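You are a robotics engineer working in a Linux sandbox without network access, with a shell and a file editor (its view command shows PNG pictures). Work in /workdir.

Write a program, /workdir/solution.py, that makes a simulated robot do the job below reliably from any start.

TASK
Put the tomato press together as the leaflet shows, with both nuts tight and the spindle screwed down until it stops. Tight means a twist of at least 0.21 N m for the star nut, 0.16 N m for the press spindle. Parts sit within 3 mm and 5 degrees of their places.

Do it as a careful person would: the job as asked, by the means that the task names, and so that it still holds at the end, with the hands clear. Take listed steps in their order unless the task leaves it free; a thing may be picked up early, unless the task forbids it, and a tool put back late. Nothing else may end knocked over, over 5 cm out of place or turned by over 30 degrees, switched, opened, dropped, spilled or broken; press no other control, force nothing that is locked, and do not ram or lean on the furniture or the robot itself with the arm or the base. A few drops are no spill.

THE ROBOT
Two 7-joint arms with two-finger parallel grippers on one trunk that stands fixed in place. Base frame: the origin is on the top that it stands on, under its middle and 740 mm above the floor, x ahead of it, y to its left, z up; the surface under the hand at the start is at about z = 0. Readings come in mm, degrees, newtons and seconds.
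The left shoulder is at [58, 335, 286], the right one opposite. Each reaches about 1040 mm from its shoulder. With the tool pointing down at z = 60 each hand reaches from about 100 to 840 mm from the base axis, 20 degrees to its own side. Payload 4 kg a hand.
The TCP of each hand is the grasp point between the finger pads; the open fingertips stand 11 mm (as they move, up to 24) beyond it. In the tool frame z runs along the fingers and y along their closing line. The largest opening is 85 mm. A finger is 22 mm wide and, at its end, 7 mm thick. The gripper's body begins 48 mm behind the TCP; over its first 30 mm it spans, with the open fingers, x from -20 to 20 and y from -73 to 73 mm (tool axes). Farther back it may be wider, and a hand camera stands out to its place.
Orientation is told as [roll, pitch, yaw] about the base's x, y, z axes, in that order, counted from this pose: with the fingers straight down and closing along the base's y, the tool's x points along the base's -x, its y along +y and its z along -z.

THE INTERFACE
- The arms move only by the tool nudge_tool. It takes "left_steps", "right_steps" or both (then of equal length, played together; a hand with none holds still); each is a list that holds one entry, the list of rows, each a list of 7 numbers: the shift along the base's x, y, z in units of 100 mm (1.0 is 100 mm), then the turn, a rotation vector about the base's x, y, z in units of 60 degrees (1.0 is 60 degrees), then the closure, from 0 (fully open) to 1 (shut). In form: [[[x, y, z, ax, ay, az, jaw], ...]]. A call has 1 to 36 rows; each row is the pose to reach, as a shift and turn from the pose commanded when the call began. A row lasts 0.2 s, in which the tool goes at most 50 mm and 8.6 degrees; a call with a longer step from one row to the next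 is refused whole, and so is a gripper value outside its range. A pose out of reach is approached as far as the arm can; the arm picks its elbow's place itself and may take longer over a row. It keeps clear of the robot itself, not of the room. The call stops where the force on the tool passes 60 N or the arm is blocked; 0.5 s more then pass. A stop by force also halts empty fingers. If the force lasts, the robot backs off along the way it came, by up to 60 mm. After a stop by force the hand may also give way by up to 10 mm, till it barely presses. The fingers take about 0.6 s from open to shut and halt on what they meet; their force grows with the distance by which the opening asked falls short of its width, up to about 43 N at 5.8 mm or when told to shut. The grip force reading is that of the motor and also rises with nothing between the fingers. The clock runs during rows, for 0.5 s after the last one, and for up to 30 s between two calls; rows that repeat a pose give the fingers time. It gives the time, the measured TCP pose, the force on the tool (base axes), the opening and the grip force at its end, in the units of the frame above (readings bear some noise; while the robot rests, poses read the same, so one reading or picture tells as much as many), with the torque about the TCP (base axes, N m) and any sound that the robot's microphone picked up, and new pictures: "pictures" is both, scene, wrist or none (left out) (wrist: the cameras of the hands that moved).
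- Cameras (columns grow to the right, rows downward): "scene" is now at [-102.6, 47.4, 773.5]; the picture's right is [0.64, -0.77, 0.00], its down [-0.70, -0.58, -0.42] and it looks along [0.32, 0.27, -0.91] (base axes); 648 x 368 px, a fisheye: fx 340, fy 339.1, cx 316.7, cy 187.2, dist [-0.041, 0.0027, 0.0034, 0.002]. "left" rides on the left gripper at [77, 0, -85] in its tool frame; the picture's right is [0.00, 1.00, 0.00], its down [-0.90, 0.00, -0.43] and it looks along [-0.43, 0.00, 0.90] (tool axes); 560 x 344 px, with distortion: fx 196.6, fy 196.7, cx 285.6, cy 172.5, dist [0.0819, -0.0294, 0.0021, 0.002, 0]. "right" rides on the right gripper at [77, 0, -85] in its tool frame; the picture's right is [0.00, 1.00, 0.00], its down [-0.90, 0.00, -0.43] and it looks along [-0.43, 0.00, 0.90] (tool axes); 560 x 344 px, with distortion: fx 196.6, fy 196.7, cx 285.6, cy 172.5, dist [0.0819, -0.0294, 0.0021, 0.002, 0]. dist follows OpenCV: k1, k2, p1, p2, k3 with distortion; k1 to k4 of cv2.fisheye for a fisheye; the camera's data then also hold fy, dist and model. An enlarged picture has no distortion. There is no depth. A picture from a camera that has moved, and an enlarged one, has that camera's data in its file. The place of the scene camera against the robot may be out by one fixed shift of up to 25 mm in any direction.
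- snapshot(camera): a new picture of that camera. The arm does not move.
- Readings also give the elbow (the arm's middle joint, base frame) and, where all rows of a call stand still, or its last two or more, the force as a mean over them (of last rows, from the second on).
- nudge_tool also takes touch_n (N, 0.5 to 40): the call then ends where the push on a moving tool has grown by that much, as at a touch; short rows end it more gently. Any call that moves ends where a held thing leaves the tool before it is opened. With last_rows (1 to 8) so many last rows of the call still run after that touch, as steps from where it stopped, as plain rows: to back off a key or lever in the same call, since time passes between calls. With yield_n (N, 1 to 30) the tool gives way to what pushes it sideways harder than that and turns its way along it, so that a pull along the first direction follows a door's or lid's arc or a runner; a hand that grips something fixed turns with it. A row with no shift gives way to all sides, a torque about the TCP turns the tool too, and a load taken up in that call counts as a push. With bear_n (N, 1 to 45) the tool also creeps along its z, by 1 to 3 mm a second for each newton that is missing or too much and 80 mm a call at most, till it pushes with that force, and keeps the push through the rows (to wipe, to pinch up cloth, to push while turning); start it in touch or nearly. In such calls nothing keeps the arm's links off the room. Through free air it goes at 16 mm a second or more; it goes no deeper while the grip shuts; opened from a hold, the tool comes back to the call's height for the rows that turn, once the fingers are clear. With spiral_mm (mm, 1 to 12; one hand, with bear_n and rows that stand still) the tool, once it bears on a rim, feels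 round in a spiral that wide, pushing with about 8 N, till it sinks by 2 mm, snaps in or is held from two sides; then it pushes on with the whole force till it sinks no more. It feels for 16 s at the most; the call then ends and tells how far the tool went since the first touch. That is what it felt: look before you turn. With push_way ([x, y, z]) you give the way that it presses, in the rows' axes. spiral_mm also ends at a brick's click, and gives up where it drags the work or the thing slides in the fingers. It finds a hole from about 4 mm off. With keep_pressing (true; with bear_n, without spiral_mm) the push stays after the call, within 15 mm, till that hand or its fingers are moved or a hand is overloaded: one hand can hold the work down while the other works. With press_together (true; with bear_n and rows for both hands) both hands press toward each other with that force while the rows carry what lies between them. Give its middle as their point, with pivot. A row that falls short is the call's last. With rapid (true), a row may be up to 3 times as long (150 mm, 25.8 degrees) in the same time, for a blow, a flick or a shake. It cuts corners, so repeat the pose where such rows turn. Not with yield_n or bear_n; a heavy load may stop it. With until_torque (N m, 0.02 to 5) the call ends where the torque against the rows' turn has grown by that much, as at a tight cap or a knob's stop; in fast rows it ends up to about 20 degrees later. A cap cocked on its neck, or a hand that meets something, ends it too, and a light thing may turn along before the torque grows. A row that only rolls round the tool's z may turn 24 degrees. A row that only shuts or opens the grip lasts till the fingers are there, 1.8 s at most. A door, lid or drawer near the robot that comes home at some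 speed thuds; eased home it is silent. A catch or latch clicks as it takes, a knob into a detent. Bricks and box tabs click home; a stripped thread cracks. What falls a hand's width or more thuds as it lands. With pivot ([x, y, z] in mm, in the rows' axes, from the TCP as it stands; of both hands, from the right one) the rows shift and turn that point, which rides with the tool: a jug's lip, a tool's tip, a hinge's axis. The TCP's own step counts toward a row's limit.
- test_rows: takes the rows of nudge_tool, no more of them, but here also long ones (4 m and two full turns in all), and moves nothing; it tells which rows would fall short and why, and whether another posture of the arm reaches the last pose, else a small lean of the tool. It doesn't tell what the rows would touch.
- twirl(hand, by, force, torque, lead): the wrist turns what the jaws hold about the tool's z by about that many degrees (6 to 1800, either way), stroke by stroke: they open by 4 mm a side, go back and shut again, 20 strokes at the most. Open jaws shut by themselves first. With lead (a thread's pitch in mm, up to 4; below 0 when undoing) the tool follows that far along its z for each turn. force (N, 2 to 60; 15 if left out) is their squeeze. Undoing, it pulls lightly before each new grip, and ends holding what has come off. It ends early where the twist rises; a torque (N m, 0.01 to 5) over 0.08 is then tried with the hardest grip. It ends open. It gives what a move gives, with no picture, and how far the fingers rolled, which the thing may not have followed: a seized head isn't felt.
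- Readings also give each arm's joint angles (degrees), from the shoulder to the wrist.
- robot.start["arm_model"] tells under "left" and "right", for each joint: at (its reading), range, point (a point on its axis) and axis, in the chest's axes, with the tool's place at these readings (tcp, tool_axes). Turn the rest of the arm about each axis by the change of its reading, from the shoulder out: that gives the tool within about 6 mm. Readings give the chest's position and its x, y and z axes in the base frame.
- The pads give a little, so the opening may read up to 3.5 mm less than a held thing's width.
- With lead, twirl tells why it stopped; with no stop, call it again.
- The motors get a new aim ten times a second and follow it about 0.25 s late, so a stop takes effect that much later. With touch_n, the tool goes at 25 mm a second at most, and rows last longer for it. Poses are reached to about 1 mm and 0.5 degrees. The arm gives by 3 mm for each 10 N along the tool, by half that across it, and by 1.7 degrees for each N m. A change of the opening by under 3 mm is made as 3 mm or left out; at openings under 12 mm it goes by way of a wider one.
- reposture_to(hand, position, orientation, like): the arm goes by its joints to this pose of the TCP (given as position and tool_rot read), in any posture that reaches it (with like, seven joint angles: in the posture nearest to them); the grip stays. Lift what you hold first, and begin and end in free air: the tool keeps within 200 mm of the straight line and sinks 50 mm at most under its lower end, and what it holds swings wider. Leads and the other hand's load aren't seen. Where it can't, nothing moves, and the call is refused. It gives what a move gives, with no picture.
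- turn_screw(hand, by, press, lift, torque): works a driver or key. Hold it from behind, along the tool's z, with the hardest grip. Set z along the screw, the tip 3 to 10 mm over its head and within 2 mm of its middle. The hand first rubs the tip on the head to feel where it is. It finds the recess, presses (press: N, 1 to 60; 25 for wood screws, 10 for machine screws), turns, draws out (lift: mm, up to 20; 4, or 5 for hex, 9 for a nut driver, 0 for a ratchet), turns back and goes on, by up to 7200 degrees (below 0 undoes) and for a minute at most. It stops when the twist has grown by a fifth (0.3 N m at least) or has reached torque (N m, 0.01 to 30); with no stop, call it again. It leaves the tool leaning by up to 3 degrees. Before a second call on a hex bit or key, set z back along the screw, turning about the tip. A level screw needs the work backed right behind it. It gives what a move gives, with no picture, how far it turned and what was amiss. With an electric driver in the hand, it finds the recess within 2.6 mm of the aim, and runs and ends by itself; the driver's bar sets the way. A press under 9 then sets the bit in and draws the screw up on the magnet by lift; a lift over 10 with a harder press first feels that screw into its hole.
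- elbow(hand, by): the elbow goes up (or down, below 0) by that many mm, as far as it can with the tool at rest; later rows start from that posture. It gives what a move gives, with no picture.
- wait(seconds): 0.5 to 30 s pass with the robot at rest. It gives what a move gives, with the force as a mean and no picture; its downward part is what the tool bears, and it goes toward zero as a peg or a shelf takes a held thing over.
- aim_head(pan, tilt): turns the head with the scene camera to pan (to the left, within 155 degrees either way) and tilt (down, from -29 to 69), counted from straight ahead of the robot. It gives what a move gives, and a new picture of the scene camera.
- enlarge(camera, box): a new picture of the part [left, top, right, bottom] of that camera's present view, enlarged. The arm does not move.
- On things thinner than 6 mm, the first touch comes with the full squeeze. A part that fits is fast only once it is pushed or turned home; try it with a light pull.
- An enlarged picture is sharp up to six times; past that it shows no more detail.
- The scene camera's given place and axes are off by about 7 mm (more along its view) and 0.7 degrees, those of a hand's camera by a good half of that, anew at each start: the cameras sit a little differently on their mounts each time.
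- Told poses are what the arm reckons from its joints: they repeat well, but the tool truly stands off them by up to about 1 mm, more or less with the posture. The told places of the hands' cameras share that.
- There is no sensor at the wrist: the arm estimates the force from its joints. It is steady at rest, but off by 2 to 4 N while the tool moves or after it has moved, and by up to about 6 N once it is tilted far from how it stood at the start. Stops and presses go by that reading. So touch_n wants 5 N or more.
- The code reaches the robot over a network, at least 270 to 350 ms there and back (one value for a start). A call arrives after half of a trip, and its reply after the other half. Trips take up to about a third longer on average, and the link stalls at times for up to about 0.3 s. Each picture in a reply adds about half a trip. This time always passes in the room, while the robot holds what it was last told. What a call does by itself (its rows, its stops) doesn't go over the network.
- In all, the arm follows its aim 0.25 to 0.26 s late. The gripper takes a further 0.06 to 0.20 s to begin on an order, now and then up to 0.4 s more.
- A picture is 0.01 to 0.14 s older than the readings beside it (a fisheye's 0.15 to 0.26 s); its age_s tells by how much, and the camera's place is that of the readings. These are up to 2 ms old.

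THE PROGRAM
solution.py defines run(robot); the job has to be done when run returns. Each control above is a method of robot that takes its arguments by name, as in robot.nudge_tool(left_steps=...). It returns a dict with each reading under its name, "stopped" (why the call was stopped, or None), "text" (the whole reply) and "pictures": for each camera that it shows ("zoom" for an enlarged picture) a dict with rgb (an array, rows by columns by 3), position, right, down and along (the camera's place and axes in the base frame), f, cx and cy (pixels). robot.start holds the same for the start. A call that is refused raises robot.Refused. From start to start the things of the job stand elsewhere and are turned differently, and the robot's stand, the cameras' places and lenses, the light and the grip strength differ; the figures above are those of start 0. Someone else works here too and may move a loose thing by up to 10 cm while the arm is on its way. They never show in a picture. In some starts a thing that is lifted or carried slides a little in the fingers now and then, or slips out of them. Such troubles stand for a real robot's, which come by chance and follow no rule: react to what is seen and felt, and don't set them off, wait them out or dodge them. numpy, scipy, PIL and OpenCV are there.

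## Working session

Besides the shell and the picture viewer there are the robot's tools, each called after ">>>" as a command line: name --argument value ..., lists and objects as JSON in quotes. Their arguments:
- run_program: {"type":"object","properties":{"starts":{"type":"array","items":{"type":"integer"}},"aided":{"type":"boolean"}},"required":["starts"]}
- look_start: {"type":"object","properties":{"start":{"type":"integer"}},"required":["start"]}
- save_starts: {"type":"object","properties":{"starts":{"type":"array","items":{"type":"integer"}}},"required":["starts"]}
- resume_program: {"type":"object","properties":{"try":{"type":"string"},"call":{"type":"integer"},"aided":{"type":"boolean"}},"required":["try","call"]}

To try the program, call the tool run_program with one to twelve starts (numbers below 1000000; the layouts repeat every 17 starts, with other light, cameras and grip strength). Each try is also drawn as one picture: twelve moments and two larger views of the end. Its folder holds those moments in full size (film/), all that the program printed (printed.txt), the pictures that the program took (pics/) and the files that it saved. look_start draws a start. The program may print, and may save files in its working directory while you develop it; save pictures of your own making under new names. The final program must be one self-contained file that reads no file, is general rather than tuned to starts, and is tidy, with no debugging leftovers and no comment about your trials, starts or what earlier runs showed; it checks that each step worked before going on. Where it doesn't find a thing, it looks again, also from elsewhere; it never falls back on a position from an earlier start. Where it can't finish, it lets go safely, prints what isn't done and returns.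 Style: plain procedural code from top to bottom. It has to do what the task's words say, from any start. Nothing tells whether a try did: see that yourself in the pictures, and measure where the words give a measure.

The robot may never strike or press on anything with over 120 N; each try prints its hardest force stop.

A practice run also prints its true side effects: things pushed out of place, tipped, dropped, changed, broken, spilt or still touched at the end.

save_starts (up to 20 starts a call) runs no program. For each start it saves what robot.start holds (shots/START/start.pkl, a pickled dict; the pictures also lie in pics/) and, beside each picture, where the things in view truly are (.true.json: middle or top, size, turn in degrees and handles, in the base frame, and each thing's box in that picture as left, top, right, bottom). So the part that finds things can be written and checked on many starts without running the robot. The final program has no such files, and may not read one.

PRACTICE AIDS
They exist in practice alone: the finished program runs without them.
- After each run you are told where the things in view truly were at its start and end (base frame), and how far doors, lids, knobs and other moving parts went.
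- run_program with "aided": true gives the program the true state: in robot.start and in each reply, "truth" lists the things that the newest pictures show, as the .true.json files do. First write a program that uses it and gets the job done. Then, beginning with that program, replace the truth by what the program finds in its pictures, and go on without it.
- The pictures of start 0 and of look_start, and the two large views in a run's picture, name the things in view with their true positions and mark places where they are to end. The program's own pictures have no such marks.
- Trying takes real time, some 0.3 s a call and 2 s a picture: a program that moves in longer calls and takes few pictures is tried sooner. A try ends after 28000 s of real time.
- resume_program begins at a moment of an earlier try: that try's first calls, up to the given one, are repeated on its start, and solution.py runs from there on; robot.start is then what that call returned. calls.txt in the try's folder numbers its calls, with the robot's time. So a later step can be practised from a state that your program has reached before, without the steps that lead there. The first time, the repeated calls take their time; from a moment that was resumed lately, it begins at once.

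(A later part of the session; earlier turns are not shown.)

```bash
cd /workdir; wc -l src/*.py; cat build.py
```

```text
    96 src/a_head.py
   155 src/b_shape.py
   194 src/c_see.py
   119 src/d_arm.py
   142 src/e_parts.py
   259 src/f_move.py
    47 src/g_look.py
   409 src/h_find.py
   312 src/i_plan.py
   327 src/j_handle.py
   204 src/k_job.py
  2264 total
"""build.py [FILE]: src/*.py (+ devrun.py + FILE) -> solution.py;  build.py final: strip dev lines"""
import sys,glob,re
a=sys.argv[1] if len(sys.argv)>1 else None
s=''.join(open(f).read() for f in sorted(glob.glob('/workdir/src/*.py')))
if a=='final': s=''.join(l for l in s.splitlines(True) if not l.rstrip().endswith('#dev'))
else: s+='\n'+open('/workdir/devrun.py').read()+(open(a).read() if a else '')
compile(s,'solution.py','exec'); open('/workdir/solution.py','w').write(s); print(len(s.splitlines()),'lines')
```

```bash
cd /workdir; cat src/a_head.py src/b_shape.py src/c_see.py
```

```text
"""Put the tomato press together: plate, thrust block, ten staves, hoop, yoke, two nuts, spindle.

Lengths are in mm and angles in degrees. A pose is a 4x4 matrix in the robot's base frame.
"""
import functools

import cv2
import numpy as np
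from scipy.spatial.transform import Rotation

cv2.setNumThreads(1)

S = {}  # everything that the program knows; filled in by run()

X, Y, Z = np.eye(3)
DOWN = np.diag([-1.0, 1.0, -1.0, 1.0])  # the tool with its fingers straight down


# ---------------------------------------------------------------- poses

def shift(x=0.0, y=0.0, z=0.0):
    pose = np.eye(4)
    pose[:3, 3] = x, y, z
    return pose


def turn(axis, degrees):
    return twist(np.r_[0, 0, 0, np.asarray(axis, float) * np.radians(degrees)])


def twist(six):
    """The pose with this shift and this rotation vector (radians)."""
    pose = shift(*six[:3])
    pose[:3, :3] = cv2.Rodrigues(np.array(six[3:], float))[0]
    return pose


def inv(pose):
    return np.linalg.inv(pose)


def apply(pose, points):
    """Points carried by one pose, or by each of a stack of poses."""
    return points @ np.swapaxes(pose[..., :3, :3], -1, -2) + pose[..., None, :3, 3]


def unit(v):
    return v / np.maximum(np.linalg.norm(v, axis=-1, keepdims=True), 1e-9)


def rotvec(a, b):
    """The turn from pose a to pose b, about the base's axes, in degrees."""
    r = b[..., :3, :3] @ np.swapaxes(a[..., :3, :3], -1, -2)
    sine = np.stack([r[..., 2, 1] - r[..., 1, 2], r[..., 0, 2] - r[..., 2, 0], r[..., 1, 0] - r[..., 0, 1]], -1) / 2
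    size = np.arctan2(np.linalg.norm(sine, axis=-1), (np.trace(r, axis1=-2, axis2=-1) - 1) / 2)
    return np.degrees(unit(sine + 2e-9 * Z) * size[..., None])


def distance(a, b):
    return np.linalg.norm(a[..., :3, 3] - b[..., :3, 3], axis=-1)


def angle(a, b):
    return np.linalg.norm(rotvec(a, b), axis=-1)


def lean(pose):
    """How far the pose's z axis is from plumb, up or down."""
    return np.degrees(np.arccos(np.minimum(np.abs(pose[..., 2, 2]), 1)))


def tilt_of(pose):
    """How far the pose's z axis is from straight up."""
    return np.degrees(np.arccos(np.clip(pose[..., 2, 2], -1, 1)))


def heading(v):
    return np.degrees(np.arctan2(v[..., 1], v[..., 0]))


def wrap(degrees):
    return (degrees + 180) % 360 - 180


def grid(*axes):
    return np.stack(np.meshgrid(*axes, indexing='ij'), -1).reshape(-1, len(axes)).astype(float)


def span(low, high, step):
    return np.linspace(low, high, int(np.ceil((high - low) / step)) + 1)


def ring(radius, z=0.0, corners=32, phase=0.0):
    a = np.radians(phase + np.arange(corners) * 360 / corners)
    return np.c_[radius * np.cos(a), radius * np.sin(a), np.full(corners, float(z))]


# ---------------------------------------------------------------- shapes

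TABLE, WOOD, BROWN, RED, DARK, PALE, OTHER = 1, 2, 4, 8, 16, 32, 64  # the colours that pictures are sorted into


def loft(low, high, round_=False, colour=None, edges='lsh'):
    """A convex solid between two polygons; edges names those that show: low, side, high."""
    low, high = np.array(low, float), np.array(high, float)
    middle = (low.mean(0) + high.mean(0)) / 2
    normals = np.cross(np.roll(high, -1, 0) - low, high - np.roll(low, -1, 0))
    caps = [np.cross(p - p.mean(0), np.roll(p, -1, 0) - p.mean(0)).sum(0) for p in (low, high)]
    normals, anchors = unit(np.vstack([normals, caps])), np.vstack([low, low[0], high[0]])
    normals *= np.sign(((anchors - middle) * normals).sum(1))[:, None]
    corners, offsets = np.vstack([low, high]), (normals * anchors).sum(1)
    return dict(low=low, high=high, normals=normals, offsets=offsets, planes=np.c_[normals, offsets].astype(np.float32),
                middle=middle, radius=np.linalg.norm(corners - middle, axis=1).max(), round=round_, colour=colour, edges=edges,
                box=np.array([corners.min(0), corners.max(0)], np.float32)[..., None])


def oblong(x0, x1, y0, y1, z):
    return np.array([[x0, y0, z], [x1, y0, z], [x1, y1, z], [x0, y1, z]], float)


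def cuboid(x0, x1, y0, y1, z0, z1, colour=None, edges='lsh'):
    return loft(oblong(x0, x1, y0, y1, z0), oblong(x0, x1, y0, y1, z1), False, colour, edges)


def drum(radius, z0, z1, colour=None, edges='lsh', x=0.0, corners=32):
    return loft(ring(radius, z0, corners) + x * X, ring(radius, z1, corners) + x * X, True, colour, edges)


def slab(profile, half_width, colour=None, edges='lsh'):
    """A solid with this outline in the x-z plane."""
    return loft(*[[(x, y, z) for x, z in profile] for y in (-half_width, half_width)], False, colour, edges)


def lobed(radius, depth, lobes, z):
    outline = ring(1.0, 0.0, 8 * lobes)
    return outline * (radius - depth * (1 - np.cos(np.arange(8 * lobes) * np.pi / 4)) / 2)[:, None] + z * Z


def inside(solid, points, margin=0.0):
    return (points @ solid['normals'].T - solid['offsets']).max(-1) < margin


def skin(solids, step):
    """Points all over these solids, about a step apart."""
    points = []
    for solid in solids:
        low, high = solid['low'], solid['high']
        outlines = [low + part * (high - low) for part in span(0, 1, step / np.linalg.norm(high - low, axis=1).max())]
        for cap in (low, high):
            size = np.linalg.norm(cap - cap.mean(0), axis=1).mean()
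            outlines += [cap + part * (cap.mean(0) - cap) for part in span(0, 1, 1.3 * step / size)[1:]]
        dense = np.vstack([low, high] + [a + span(0, 1, step / (np.linalg.norm(b - a) + 1e-6))[:, None] * (b - a)
                                         for outline in outlines for a, b in zip(outline, np.roll(outline, -1, 0))])
        points.append(dense[np.unique(np.round(dense / (0.8 * step)), axis=0, return_index=True)[1]])
    points = np.vstack(points)
    return points[~np.any([inside(solid, points, -0.5) for solid in solids], 0)]


def face_spots(solid):
    """Points on a solid's faces, well within their edges, each with its normal and colour."""
    low, high, normals = solid['low'], solid['high'], solid['normals']
    faces = [([low[i - 1], low[i], high[i], high[i - 1]], normals[i - 1]) for i in range(0, len(low), 3 if solid['round'] else 1)]
    spots = []
    for cap, normal in ((low, normals[-2]), (high, normals[-1])):
        if len(cap) == 4:
            faces.append((cap, normal))
        else:
            spots += [(0.65 * corner + 0.35 * cap.mean(0), normal) for corner in cap[::1 + len(cap) // 16]]
    for (a, b, c, d), normal in faces:
        counts = [int(np.clip(np.linalg.norm(side) / 14, 1, 7)) for side in (b - a, d - a)]
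        for u, v in grid(*[(np.arange(count) + 0.5) / count for count in counts]):
            spots.append(((1 - v) * (a + u * (b - a)) + v * (d + u * (c - d)), normal))
    return [(point, normal, solid['colour']) for point, normal in spots]


def make_shape(solids, lines=(), step=4.0, spots=(), most=999):
    """Solids with sample points on their edges.

    A line is a polygon with its face's normal, or with two if it shows only in outline; spots are (points, normal, colour).
    """
    segments, spots = [], [(point, normal, colour) for points, normal, colour in spots for point in points]
    for solid in solids:
        low, high, normals = solid['low'], solid['high'], solid['normals']
        for i in range(len(low)):
            j = (i + 1) % len(low)
            for kind, a, b, other in (('l', low[i], low[j], -2), ('h', high[i], high[j], -1), ('s', low[j], high[j], j)):
                if kind in solid['edges']:
                    segments.append((a, b, normals[i], normals[other], kind == 's' and solid['round']))
        spots += [spot for spot in face_spots(solid) if spot[2] and not any(inside(other, spot[0] + spot[1]) for other in solids)]
    for polygon, *normals in lines:
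        segments += [(a, b, normals[0], normals[-1], len(normals) > 1) for a, b in zip(polygon[:-1], polygon[1:])]
    rows = []
    for a, b, first, second, outline_only in segments:
        count = int(np.clip(round(np.linalg.norm(b - a) / step), 1, most))
        rows += [np.r_[a + (b - a) * (k + 0.5) / count, unit(b - a), first, second, outline_only] for k in range(count)]
    rows = np.array(rows).reshape(-1, 13)
    corners = np.vstack([solid[k] for solid in solids for k in ('low', 'high')])
    return dict(solids=solids, points=rows[:, :3], along=rows[:, 3:6], first=rows[:, 6:9], second=rows[:, 9:12],
                outline_only=rows[:, 12] > 0, corners=corners, middle=(corners.min(0) + corners.max(0)) / 2,
                radius=np.ptp(corners, axis=0).max() / 2, spots=np.array([spot[0] for spot in spots]),
                spot_normals=np.array([spot[1] for spot in spots]), spot_colours=np.array([spot[2] for spot in spots], np.uint8))


def closed(polygon):
    return np.vstack([polygon, polygon[:1]])


def hidden(solids, pose, eye, points):
    """Which of the points these solids, at this pose, hide from the eye."""
    back = inv(pose)
    eye = apply(back, eye[None])[0]
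    rays = apply(back, points) - eye
    ways = unit(rays)
    result = np.zeros(len(points), bool)
    for solid in solids:
        to_middle = solid['middle'] - eye
        near = np.flatnonzero(~result & (np.square(ways @ to_middle) > to_middle @ to_middle - solid['radius'] ** 2))
        if len(near):
            slope = rays[near] @ solid['normals'].T
            cut = (solid['offsets'] - 0.25 - solid['normals'] @ eye) / np.where(np.abs(slope) < 1e-9, 1e-9, slope)
            enter = np.where(slope < 0, cut, 0).max(1)
            result[near] = enter < np.where(slope >= 0, cut, 1).min(1).clip(max=1)
    return result


def fingertip(opening):
    """How far the fingertips stand beyond the TCP at this opening."""
    return np.sqrt(57.15 ** 2 - (opening / 2 - 5.3) ** 2) - 32.4


def hand_solids(opening, link_width=20):
    """Two pads with their backs, two links, the palm, then the body and what is mounted on it."""
    half, tip = opening / 2, fingertip(opening)
    knee = -64 - 27 * opening / 85
    link = [(half + 1, tip - 39), (half + 15, tip - 39), (half + 33, tip - 49), (max(70, half + 30), knee), (55, -98), (7, -89)]
    pads, links = [], []
    for side in (1, -1):
        pads += [cuboid(-11, 11, side * half, side * (half + 7), tip - 37.5, tip),
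                 cuboid(-11, 11, side * (half + 7), side * (half + 13.5), tip - 42, tip - 6.5)]
        links.append(loft(*[[(x, side * y, z) for y, z in link] for x in (-link_width, link_width)]))
    return pads + links + [cuboid(-20, 20, -25, 25, -100, -46), drum(40, -230, -98, corners=12),
                           cuboid(-56, -30, -15, 15, -123, -83), cuboid(35, 99, -15, 15, -120, -78),
                           cuboid(30, 86, -46, 46, -162, -122)]


@functools.cache
def hand_points(opening):
    """Points on the hand, and the room that each needs around it."""
    solids = hand_solids(opening)
    groups = [skin(solids[:4], 8.5), skin(solids[4:7], 18), skin(solids[7:], 30)]
    return np.vstack(groups), np.repeat([0.0, 2.0, 5.0], [len(group) for group in groups])

# ---------------------------------------------------------------- pictures

def project(view, points):
    """Pixels and depths of points."""
    local = (points - view['eye']) @ view['axes']
    depth = np.maximum(local[..., 2], 1.0)
    return local[..., :2] * (view['f'] / depth)[..., None] + view['centre'], depth


def lookup(image, pixels):
    """The image's values at these pixels; zero outside of it."""
    flat = pixels.reshape(-1, 2).astype(np.float32)
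    padded = np.zeros((len(flat) // 4096 + 1, 4096, 2), np.float32)
    padded.reshape(-1, 2)[:len(flat)] = flat
    values = cv2.remap(image, padded if len(flat) >= 4096 else padded[:, :len(flat) + 1], None, cv2.INTER_LINEAR)
    return values.reshape((-1,) + image.shape[2:])[:len(flat)].reshape(pixels.shape[:-1] + image.shape[2:])


def in_sight(view, points):
    """Which points lie within the picture and clear of the hand."""
    return lookup(view['open'], project(view, points)[0]) > 0


def tones(rgb):
    """Brightness, redness and yellowness, as logarithms, so that exposure and colour cast only shift them."""
    r, g, b = np.moveaxis(np.log(rgb.astype(np.float32) + 8), 2, 0)
    return np.dstack([(r + g + b) / 3, r - g, g - b])


def ground(view, pixels, z=0.0):
    """Where the rays through these pixels come down to the height z."""
    rays = np.c_[(pixels - view['centre']) / view['f'], np.ones(len(pixels))] @ view['axes'].T
    return view['eye'] + rays * np.minimum((view['eye'][2] - z) / np.maximum(-rays[:, 2:], 1e-3), 3000)


def covered(view, blocks, grow=0):
    """The pixels that these blocks, each a list of solids with a pose, cover."""
    mask = np.zeros(view['tone'].shape[:2], np.uint8)
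    for solids, pose in blocks:
        for solid in solids:
            corners = apply(pose, np.vstack([solid['low'], solid['high']]))
            depth = (corners - view['eye']) @ view['axes'][:, 2] - 8
            if depth.max() < 0:
                continue
            a, b = (v.ravel() for v in np.meshgrid(np.flatnonzero(depth >= 0), np.flatnonzero(depth < 0)))
            cuts = corners[a] + (depth[a] / (depth[a] - depth[b]))[:, None] * (corners[b] - corners[a])
            pixels = project(view, np.vstack([corners[depth >= 0], cuts]))[0]
            frame = oblong(-1, mask.shape[1], -1, mask.shape[0], 0)[:, :2].astype(np.float32)
            area, outline = cv2.intersectConvexConvex(cv2.convexHull(pixels.astype(np.float32)), frame)
            if area > 0:
                cv2.fillConvexPoly(mask, cv2.convexHull(np.round(outline * 4).astype(np.int32)), 1, shift=2)
    return cv2.dilate(mask, np.ones((2 * grow + 1,) * 2, np.uint8)) > 0


def grain(view, point):
    """The size of a pixel at this point."""
    return float(project(view, point)[1]) / view['f']


def faces_shown(shape, pose, view):
    """For each edge sample of a shape, whether the first and the second face at it are turned to the camera."""
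    rays = apply(inv(pose), view['eye'][None])[0] - shape['points']
    return [(rays * shape[k]).sum(1) > 0 for k in ('first', 'second')]


def shown_edges(shape, pose, view, others=(), samples=700):
    """The edge samples of a shape that face this view and that neither it nor the others hide."""
    first, second = faces_shown(shape, pose, view)
    points = apply(pose, shape['points'])
    index = np.flatnonzero(np.where(shape['outline_only'], first != second, first | second))
    index = index[np.linspace(0, len(index) - 1, min(samples, len(index))).astype(int)]
    for solids, place in [(shape['solids'], pose)] * (len(shape['solids']) > 1) + list(others):
        index = index[~hidden(solids, place, view['eye'], points[index])]
    return index


def find_edges(view, points, along, reach):
    """For edge samples: the pixel, its normal, how far off along it the picture has an edge, and how clear that is."""
    pixels, depth = project(view, points)
    step = project(view, points + along)[0] - pixels
    tangent = unit(step)
    normal = tangent[:, ::-1] * [1, -1]
    size = int(np.clip(np.ceil(reach * view['f'] / np.median(depth)), 2, 30))
    offsets = np.arange(-size - 2, size + 3)
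    strip = (pixels[:, None, None] + offsets[:, None, None] * normal[:, None, None]
             + np.array([-2.0, 0, 2])[:, None] * tangent[:, None, None])
    profile = lookup(view['tone'], strip.clip(0, np.array(view['tone'].shape[1::-1]) - 1)).mean(2)
    slope = np.linalg.norm(profile[:, 2:] - profile[:, :-2], axis=2)
    before, here, after = slope[:, :-2], slope[:, 1:-1], slope[:, 2:]
    clear = here / (here + 0.12) * ((here >= before) & (here >= after))
    best = (clear * np.exp(-0.8 * (offsets[2:-2] / size) ** 2)).argmax(1)
    a, b, c, clear = (v[np.arange(len(points)), best] for v in (before, here, after, clear))
    off = best - size + ((a - c) / np.minimum(2 * (a - 2 * b + c), -1e-6)).clip(-0.5, 0.5)
    clear = clear * (b > 0.045) * (np.linalg.norm(step, axis=1) * depth / view['f'] > 0.25)
    return pixels, normal, off, clear, depth


def fit(shape, pose, views, slack, others=(), reaches=(4, 3, 2, 1.2, 0.8), frame=np.eye(4)):
    """Move a shape till its edges lie on those in the views.

    slack says how far it may go along and about the three axes of a frame that rides with it (mm, degrees).
    Its outline may swell a little besides, so that a thin thing's width doesn't decide how far off it is.
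    Returns the pose and the share of its shown edges that the pictures bear out.
    """
    slack = np.r_[np.array(slack, float) * np.repeat([1, np.pi / 180], 3) + 1e-6, 0.3]
    total, support = np.zeros(7), 0.0
    for reach in reaches:
        rows, misses, weights, scales = [], [], [], []
        for view in views:
            index = shown_edges(shape, pose, view, others)
            index = index[in_sight(view, apply(pose, shape['points'][index]))]
            if len(index) < 4:
                continue
            local = shape['points'][index]
            pixels, normal, off, clear, depth = find_edges(view, apply(pose, local), shape['along'][index] @ pose[:3, :3].T, reach)
            sideways = np.c_[normal, -((pixels - view['centre']) * normal).sum(1) / view['f']] @ view['axes'].T @ (pose @ frame)[:3, :3]
            outward = (sideways * ((shape['first'] + shape['second'])[index] @ frame[:3, :3])).sum(1)
            swell = np.sign(outward) * np.not_equal(*faces_shown(shape, pose, view))[index]
            rows.append(np.c_[sideways, np.cross(apply(inv(frame), local), sideways), swell])
            misses.append(off * depth / view['f'])
            weights.append(clear)
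            scales.append(np.maximum(reach / 3, 0.5 * depth / view['f']))
        if not rows:
            return pose, 0.0
        rows, misses, weights, scales = (np.concatenate(v) for v in (rows, misses, weights, scales))
        step = np.zeros(7)
        for n in range(6):
            w = weights / (1 + ((misses - rows @ step) / (scales * (2 if n < 2 else 1))) ** 2) ** 2 / (2 * scales) ** 2
            step = np.linalg.solve((rows.T * w) @ rows + np.diag(slack ** -2), (rows.T * w) @ misses - total / slack ** 2)
        pose, total = pose @ frame @ twist(step[:6]) @ inv(frame), total + np.r_[step[:6], 0]
        support = np.mean((weights > 0.3) & (np.abs(misses - rows @ step) < np.maximum(min(0.7, reach), 2 * scales)))
    return pose, support



def edge_maps(view, slop):
    """For each of eight directions, how clear an edge that runs that way is within slop pixels."""
    if slop not in view:
        tone = cv2.GaussianBlur(view['tone'], (0, 0), 0.6)
        gx, gy = (cv2.Sobel(tone, cv2.CV_32F, a, 1 - a, scale=0.25) for a in (1, 0))
        across = np.arctan2(2 * (gx * gy).sum(2), (gx * gx - gy * gy).sum(2)) / 2
        slope = np.sqrt((gx * gx + gy * gy).sum(2))
        clear = slope / (slope + 0.12) * (slope > 0.04) * view.get('fresh', 1)
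        rows, columns = np.indices(slope.shape, np.float32)
        for side in (1, -1):
            clear *= slope >= cv2.remap(slope, columns + side * np.cos(across), rows + side * np.sin(across), cv2.INTER_LINEAR)
        maps = []
        for k in range(8):
            spread = best = (255 * clear * np.maximum(-np.cos(2 * across - k * np.pi / 4), 0) ** 3).astype(np.uint8)
            for n in range(1, slop + 1):
                spread = cv2.dilate(spread, cv2.getStructuringElement(cv2.MORPH_CROSS if n % 2 else cv2.MORPH_RECT, (3, 3)))
                best = np.maximum(best, cv2.convertScaleAbs(spread, alpha=1 - 0.6 * (n / (slop + 0.5)) ** 2))
            maps.append(best)
        view[slop] = np.array(maps)
    return view[slop]


def pixel_table(view, points, shifts):
    """Rows and columns of the points, moved by each of the shifts."""
    local = ((points - view['eye']) @ view['axes']).astype(np.float32) + (shifts @ view['axes']).astype(np.float32)[:, None]
    scale = np.float32(view['f']) / np.maximum(local[..., 2], 1)
    return tuple((local[..., k] * scale + np.float32(view['centre'][k] + 0.5)).clip(0, size - 1).astype(np.int32)
                 for k, size in zip((1, 0), view['tone'].shape))


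def edge_scores(shape, pose, shifts, view, slop, samples=64):
    """How well the view's edges bear out the shape at this pose, moved by each of the shifts, and how much of it shows."""
    index = shown_edges(shape, pose, view, samples=2 * samples)
    if len(index) < 4:
        return np.zeros(len(shifts)), np.zeros(len(shifts))
    index = index[np.linspace(0, len(index) - 1, min(samples, len(index))).astype(int)]
    points = apply(pose, shape['points'][index])
    way = project(view, points + shape['along'][index] @ pose[:3, :3].T)[0] - project(view, points)[0]
    rows, columns = pixel_table(view, points, shifts)
    shown = view['open'][rows, columns]
    clear = edge_maps(view, int(np.clip(round(slop), 1, 12)))[np.round(heading(way) / 22.5).astype(int) % 8, rows, columns]
    return (clear * shown).sum(1) / (255 * np.maximum(shown.sum(1), 1)), shown.mean(1)


def facing_spots(shape, pose, view):
    """The places and colours of those spots on a shape that face the camera."""
    eye = apply(inv(pose), view['eye'][None])[0]
    facing = (unit(eye - shape['spots']) * shape['spot_normals']).sum(1) > 0.2
    shaded = (shape['spot_colours'] == WOOD) & (shape['spot_normals'] @ pose[2, :3] < 0.5)
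    return apply(pose, shape['spots'][facing]), (shape['spot_colours'] | np.uint8(BROWN) * shaded)[facing]


def colour_scores(shape, pose, shifts, view):
    """The share of the shape's spots that have their colour in the view, for each of the shifts."""
    points, colours = facing_spots(shape, pose, view)
    rows, columns = pixel_table(view, points, shifts)
    shown = view['open'][rows, columns]
    return (((view['colour'][rows, columns] & colours) > 0) * shown).sum(1) / np.maximum(shown.sum(1), 1)
```

```bash
cd /workdir; cat src/d_arm.py src/e_parts.py
```

```text
# ---------------------------------------------------------------- the arms

SIDE = {'left': 1, 'right': -1}
OTHER_HAND = {'left': 'right', 'right': 'left'}


def arm_foot(hand):
    return np.array(S['arm'][hand]['point'][0][:2])


@functools.cache
def joint_table(hand):
    """For each joint: its reading in the arm's model, a point on its axis, the axis, and that as a cross product."""
    model = S['arm'][hand]
    axes = unit(np.array(model['axis'], float))
    return [(at, np.array(point), axis, np.cross(np.eye(3), axis)) for at, point, axis in zip(model['at'], model['point'], axes)]


def forward(hand, q):
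    """Tool poses, joint places and joint axes for a stack of joint angles."""
    rot, move = np.eye(3) * np.ones((len(q), 1, 1)), S['chest']
    places, axes = np.zeros((2, len(q), 7, 3))
    for j, (at, point, axis, cross) in enumerate(joint_table(hand)):
        places[:, j], axes[:, j] = rot @ point + move, rot @ axis
        a = np.radians(q[:, j] - at)[:, None, None]
        rot = rot + rot @ (np.sin(a) * cross + (1 - np.cos(a)) * (cross @ cross))
        move = places[:, j] - rot @ point
    tool = np.eye(4) * np.ones((len(q), 1, 1))
    tool[:, :3, :3] = rot @ np.array(S['arm'][hand]['tool_axes']).T
    tool[:, :3, 3] = rot @ np.array(S['arm'][hand]['tcp']) + move
    return tool, places, axes


def solve(hand, goals, q, rounds):
    """Joint angles for the goals by least joint motion from q, as the arm itself finds them."""
    limits = np.array(S['arm'][hand]['range']) + [2, -2]
    limits[3, 0] = 14
    for n in range(rounds + 1):
        tool, places, axes = forward(hand, q)
        error = np.hstack([(goals[..., :3, 3] - tool[:, :3, 3]) / 300, np.radians(rotvec(tool, goals))])
        if n == rounds or np.abs(error).max() < 2e-4:
            return q, 300 * np.linalg.norm(error, axis=1), places
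        jac = np.concatenate([np.cross(axes, tool[:, None, :3, 3] - places) / 300, axes], 2)
        step = (jac @ np.linalg.solve(np.swapaxes(jac, 1, 2) @ jac + 5e-4 * np.eye(6), error[..., None]))[..., 0]
        step *= np.minimum(1, 0.4 / np.maximum(np.abs(step).max(1, keepdims=True), 1e-9))
        q = np.clip(q + np.degrees(step), limits[:, 0], limits[:, 1])


def tool_pose(hand):
    pose = shift(*S['read'][hand + '_position'])
    pose[:3, :3] = Rotation.from_euler('xyz', S['read'][hand + '_tool_rot'], degrees=True).as_matrix() @ DOWN[:3, :3]
    return pose


def joints(hand):
    return np.array(S['read'][hand + '_joint angles'], float)


def gap(hand):
    return S['read'][hand + '_finger_gap']


def force(hand):
    return np.array(S['read'][hand + '_wrist_force'], float)


def line(a, b, mm=46.0, degrees=8.0):
    """Poses along the straight way from a to b, without a itself."""
    rot = rotvec(a, b)
    count = int(max(1, np.ceil(distance(a, b) / mm), np.ceil(np.linalg.norm(rot) / degrees)))
    poses = []
    for part in np.arange(1, count + 1) / count:
        pose = twist(np.r_[0, 0, 0, np.radians(rot) * part]) @ a
        pose[:3, 3] = a[:3, 3] + part * (b[:3, 3] - a[:3, 3])
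        poses.append(pose)
    return poses



def command(name, **arguments):
    """Work one of the robot's controls. Returns why it stopped short or was refused, if so."""
    try:
        S['read'] = getattr(S['robot'], name)(**arguments)
    except S['robot'].Refused as refusal:
        log('  REFUSED', name, refusal)  #dev
        return str(refusal)
    if S['read']['stopped'] and 'as was asked' not in S['read']['stopped']: log('  STOPPED', name, S['read']['stopped'])  #dev
    if 'sound' in S['read']['text'] or 'heard' in S['read']['text']: log('  SOUND', S['read']['text'][-200:])  #dev
    return S['read']['stopped']


def play(hand, poses, **options):
    """Send the hand through these poses. Returns why it stopped short, if it did."""
    poses = np.array(poses)
    while len(poses):
        start = tool_pose(hand)
        rows = np.c_[(poses[:36, :3, 3] - start[:3, 3]) / 100, rotvec(start, poses[:36]) / 60]
        steps = np.diff(np.vstack([np.zeros(6), rows]), axis=0)
        allowed = (np.linalg.norm(steps[:, :3], axis=1) < 0.499) & (np.linalg.norm(steps[:, 3:], axis=1) < 0.143)
        count = np.r_[allowed, False].argmin()
        if not count:
            return 'the arm fell short'
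        rows = np.c_[rows[:count], np.full(count, S['jaw'][hand])]
        stopped = command('nudge_tool', **{hand + '_steps': [rows.tolist()]}, **options)
        if stopped:
            return stopped
        poses = poses[count:]
    return None


def aim_jaws(hand, opening):
    """The opening that the hand takes up during its next move."""
    S['jaw'][hand] = float(np.clip(1 - opening / 85, 0, 1))


def set_jaws(hand, opening):
    aim_jaws(hand, opening)
    play(hand, [tool_pose(hand)] * 2)


# ---------------------------------------------------------------- the things

FLOOR = 18.0  # the inside of the base, above the table
POCKET = 61.2  # from the base's middle to that of a pocket
POST = 135.0  # from the base's middle to a post
POST_TOP = 88.2
TABLE_DEPTH = 814.0
STRETCH = 1300.0  # the length of table, from the wall, that the press's parts are laid out on


def circle(radius, z, corners=16, x=0.0):
    return closed(ring(radius, z, corners) + x * X), Z


def base_shape():
    """x runs along the posts and the spout points along -y."""
    solids = [drum(92, 0, 32, None, '', corners=24), drum(72, 32, 42, None, '', corners=10),
              cuboid(-20, 20, -114, -88, 0, 31, None, '')]
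    lines = [(ring(radius, 32.3, 24, -75)[:-1], Z) for radius in (92.3, 87.7)] + [circle(73.7, 42.5, 10)]
    for k in range(10):
        outer, tab = np.array([[67.5, -18, 42.5], [67.5, 18, 42.5]]), closed(oblong(52, 54.9, -13.2, 13.2, 42.4))
        lines += [(apply(turn(Z, 18 + 36 * k), polygon), Z) for polygon in (outer, tab)]
    for side in (1, -1):
        solids += [cuboid(side * 92, side * 151, -22.4, 22.4, 0, 13.6, None, 'h'),
                   drum(9, 13.6, POST_TOP, None, 'sh', side * POST, 16), drum(3.9, POST_TOP, 112.1, None, 'sh', side * POST, 12)]
        lines.append((np.array([[side * 23.3, -87, 32.3], [side * 9.5, -113, 32.3]]), Z))
    tops = np.vstack([ring(80, 32.5, 16), ring(35, 42.5, 8), grid([-140, -110, 110, 140], [-14, 14], [14])])
    return make_shape(solids, lines, spots=[(tops, Z, RED)])


def yoke_shape():
    solids, lines = [drum(15.8, 39, 64, RED, corners=24)], [circle(7.7, 64)]
    for side in (1, -1):
        solids += [cuboid(side * 96, side * 150, -13.1, 13.1, 0, 11.8, RED),
                   slab([(side * x, z) for x, z in ((84, 0), (98, 0), (88, 49), (78, 55.5), (78, 40))], 11.3, RED),
                   slab([(side * x, z) for x, z in ((10, 40), (78, 40), (78, 55.5), (10, 59.8))], 11.3, RED, 'lh')]
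        lines.append(circle(4.3, 11.8, 12, side * POST))
    return make_shape(solids, lines, 3)


def hoop_shape():
    """Segments of a ring; only the round edges show."""
    outer, inner = closed(ring(74.3, 0, 24)), closed(ring(55.5, 0, 24))
    sections = [np.array([a + 12 * Z, b, b + 16 * Z, a + 16 * Z]) for a, b in zip(inner, outer)]
    shape = make_shape([drum(74, 0, 16, corners=48)], [circle(55.5, 16, 48)], spots=[(ring(65, 16, 20), Z, PALE | DARK)])
    return dict(shape, solids=[loft(a, b) for a, b in zip(sections[:-1], sections[1:])])


def stave_shape():
    """x runs across its width and z along its length. The ends are tapered, from shoulders that show only faintly."""
    body = cuboid(-16, 16, -5, 5, -46, 46, WOOD, 's')
    ends = [loft(oblong(-16, 16, -5, 5, side * 46), oblong(-14.2, 14.2, -3.2, 3.2, side * 50), edges='sh') for side in (1, -1)]
    lines = []
    for end in ends:
        for (a, b), flat, taper in zip(zip(end['low'], np.roll(end['low'], -1, 0)), body['normals'], end['normals']):
            lines += [(np.array([a, b]), flat, taper), (np.array([0.64 * a + 0.36 * b, 0.36 * a + 0.64 * b]), flat)]
    return dict(make_shape([body] + ends, lines, 1.0, most=22), solids=[cuboid(-15.9, 15.9, -4.9, 4.9, -48, 48)])


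def rack_shape():
    slots = [(closed(oblong(x - 17.2, x + 17.2, y - 6, y + 6, 26)), Z) for x, y in grid(span(-96, 96, 48), [-30, 30])]
    return make_shape([cuboid(-121.7, 121.7, -48, 48, 0, 26, BROWN)], slots)


def leaflet_shape():
    """The board leans back along x from its front edge."""
    board = np.array([[0, -210, 1], [0, 210, 1], [143, 210, 265], [143, -210, 265.0]])
    margin = np.array([[143 * part, y, 265 * part] for part, y in grid([0.06, 0.35, 0.65, 0.94], [-195, -105, 0, 105, 195])])
    return make_shape([slab([(-3, 0), (195, 0), (146, 280)], 213, None, '')], [(closed(board), Z)], 8, [(margin, Z, PALE | DARK)])


def room_shape():
    """From the table's rear corner at the wall: x runs to the railing and y into the wall."""
    outline = oblong(0, TABLE_DEPTH, -1900, 0, 0)[[0, 3, 2, 1]]
    wall, railing = cuboid(-1500, 1500, 0, 900, -100, 2000, None, ''), cuboid(TABLE_DEPTH + 15, TABLE_DEPTH + 200, -3000, 0, -100, 320, None, '')
    return make_shape([wall, railing], [(outline + 0.5 * Z, Z)], 20)


def trunk_shape():
    mast = loft(oblong(-45, 25, -18, 18, 110), oblong(-190, -50, -25, 25, 850))
    return make_shape([drum(54, 0, 85, corners=16), cuboid(-125, 72, -33, 33, 80, 115), mast], step=500)


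def finger_marks():
    """Edges of the open gripper that its own camera sees."""
    marks = [[[11, 44, 6], [11, 44, -26.5], [11, 49.1, -26.5], [11, 49.1, 7.3], [11, 44, 7.3]],
             [[-11, 42.6, 6], [-11, 42.6, -20]], [[7, 42.6, 11.1], [-6, 42.6, 11.1]],
             [[11, 0, -51], [11, 7.8, -48.9], [11, 15.1, -48.9], [11, 15.1, -51.4]],
             closed(ring(1.33, 0, 8))[:, [2, 0, 1]] + [11, 33.7, -53.5]]
    return make_shape([cuboid(-1, 1, -1, 1, -200, -199, None, '')],
                      [(np.array(mark, float) * [1, side, 1], X) for mark in marks for side in (1, -1)], 1.5)


SHAPES = dict(
    base=base_shape(), yoke=yoke_shape(), hoop=hoop_shape(), stave=stave_shape(), rack=rack_shape(),
    leaflet=leaflet_shape(), room=room_shape(), trunk=trunk_shape(), column=make_shape([drum(47, 0, 300, corners=12)], step=500),
    plate=make_shape([drum(50.5, 0, 12.2, WOOD), drum(16, 12.2, 55, WOOD), drum(6, 55, 66, None, 'ls', corners=16)],
                     [circle(4.5, 68)], 2.5),
    block=make_shape([drum(20, 0, 43, WOOD), drum(17, 43, 44.8, PALE | DARK, 'h')], step=2),
    holder=make_shape([drum(30, 0, 35, BROWN)], [circle(7.5, 35)], 3),
    nut=make_shape([drum(8.5, 0, 8, None, 'ls', corners=16), drum(14.3, 8, 22, DARK)], [circle(3.9, 22, 12)], 1.5),
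    spindle=make_shape([drum(6, 0, 50, None, 'ls', corners=16), drum(10, 50, 57.4, None, '', corners=12),
                        drum(25.7, 57.4, 71.4, DARK), drum(23, 71.4, 74, DARK, 'h')], step=2))


def resting(kind, rotation, support=0.0):
    """The pose of a thing so turned, with its middle over the origin and its lowest point at the support's height."""
    middle = apply(rotation, SHAPES[kind]['middle'][None])[0]
    return shift(-middle[0], -middle[1], support - apply(rotation, SHAPES[kind]['corners'])[:, 2].min()) @ rotation


# for each kind: a colour that it shows at a point, and the turn after which it looks the same
SIGNS = dict(base=(RED, (80, 0, 32), 360), yoke=(RED, (40, 0, 55), 180), rack=(BROWN, (0, 0, 26), 180),
             plate=(WOOD, (0, 0, 12), 0), hoop=(PALE | DARK, (65, 0, 16), 0), block=(WOOD | PALE, (0, 0, 30), 0),
             holder=(BROWN, (17, 0, 35), 0), spindle=(DARK, (0, 0, 64), 360), nut=(DARK, (0, 0, 15), 0),
             stave=(WOOD, (0, 0, 0), 180))
# the ways a kind may rest, if not just upright on the table: its tilt about x and the height of its support
LYING = 71.6
RESTS = dict(spindle=[(LYING, 0), (0, 4)], stave=[(90, 0), (90, 12), (90, 26), (0, 0)])
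# the tilts at which a part may come to rest on the bare table after a fall
TOPPLED = dict(plate=[0, 129], block=[0, 90, 180], stave=[0, 90, 180], hoop=[0], yoke=[0, 86], nut=[0, 54, 90, 180], spindle=[LYING, 180])
ROUND = ('plate', 'block', 'hoop', 'holder', 'nut', 'spindle')
COUNTS = dict(base=1, yoke=1, rack=1, plate=1, hoop=1, block=1, holder=1, spindle=1, nut=2, stave=10)

MAP_SIZE = 420  # the table's map, in cells of 5 mm
CELLS = grid(np.arange(MAP_SIZE) * 5 - 700, np.arange(MAP_SIZE) * 5 - 700, [0])

ENTRY = dict(plate=23, block=13, stave=23, hoop=12, yoke=24, nut=3, spindle=3)  # how far over its seat a part first meets the press
# the thread's pitch, the twist (N m) that leaves it safely tight, the part's height in the end and that of the fingertips that turn it
THREADS = dict(nut=dict(pitch=1.25, torque=0.32, end=POST_TOP + 12, tips=110), spindle=dict(pitch=4.0, torque=0.26, end=FLOOR + 107.5, tips=180))


def seats_for(kind, place=0):
    """The poses, in the base's frame, that a part may have in the press; place tells which pocket or post."""
    if kind == 'stave':
        return np.array([turn(Z, 18 + 36 * place) @ shift(POCKET, 0, FLOOR + 50) @ turn(Z, yaw) @ turn(X, tilt)
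                         for yaw, tilt in grid([90, 270], [0, 180])])
    x, z = dict(plate=(0, FLOOR), block=(0, FLOOR + 57), hoop=(0, FLOOR + 86), yoke=(0, POST_TOP),
                nut=(POST * (1 - 2 * place), 109), spindle=(0, POST_TOP + 62))[kind]
    return np.array([shift(x, 0, z) @ turn(Z, yaw) for yaw in range(0, 360, 180 if kind == 'yoke' else 15)])
```

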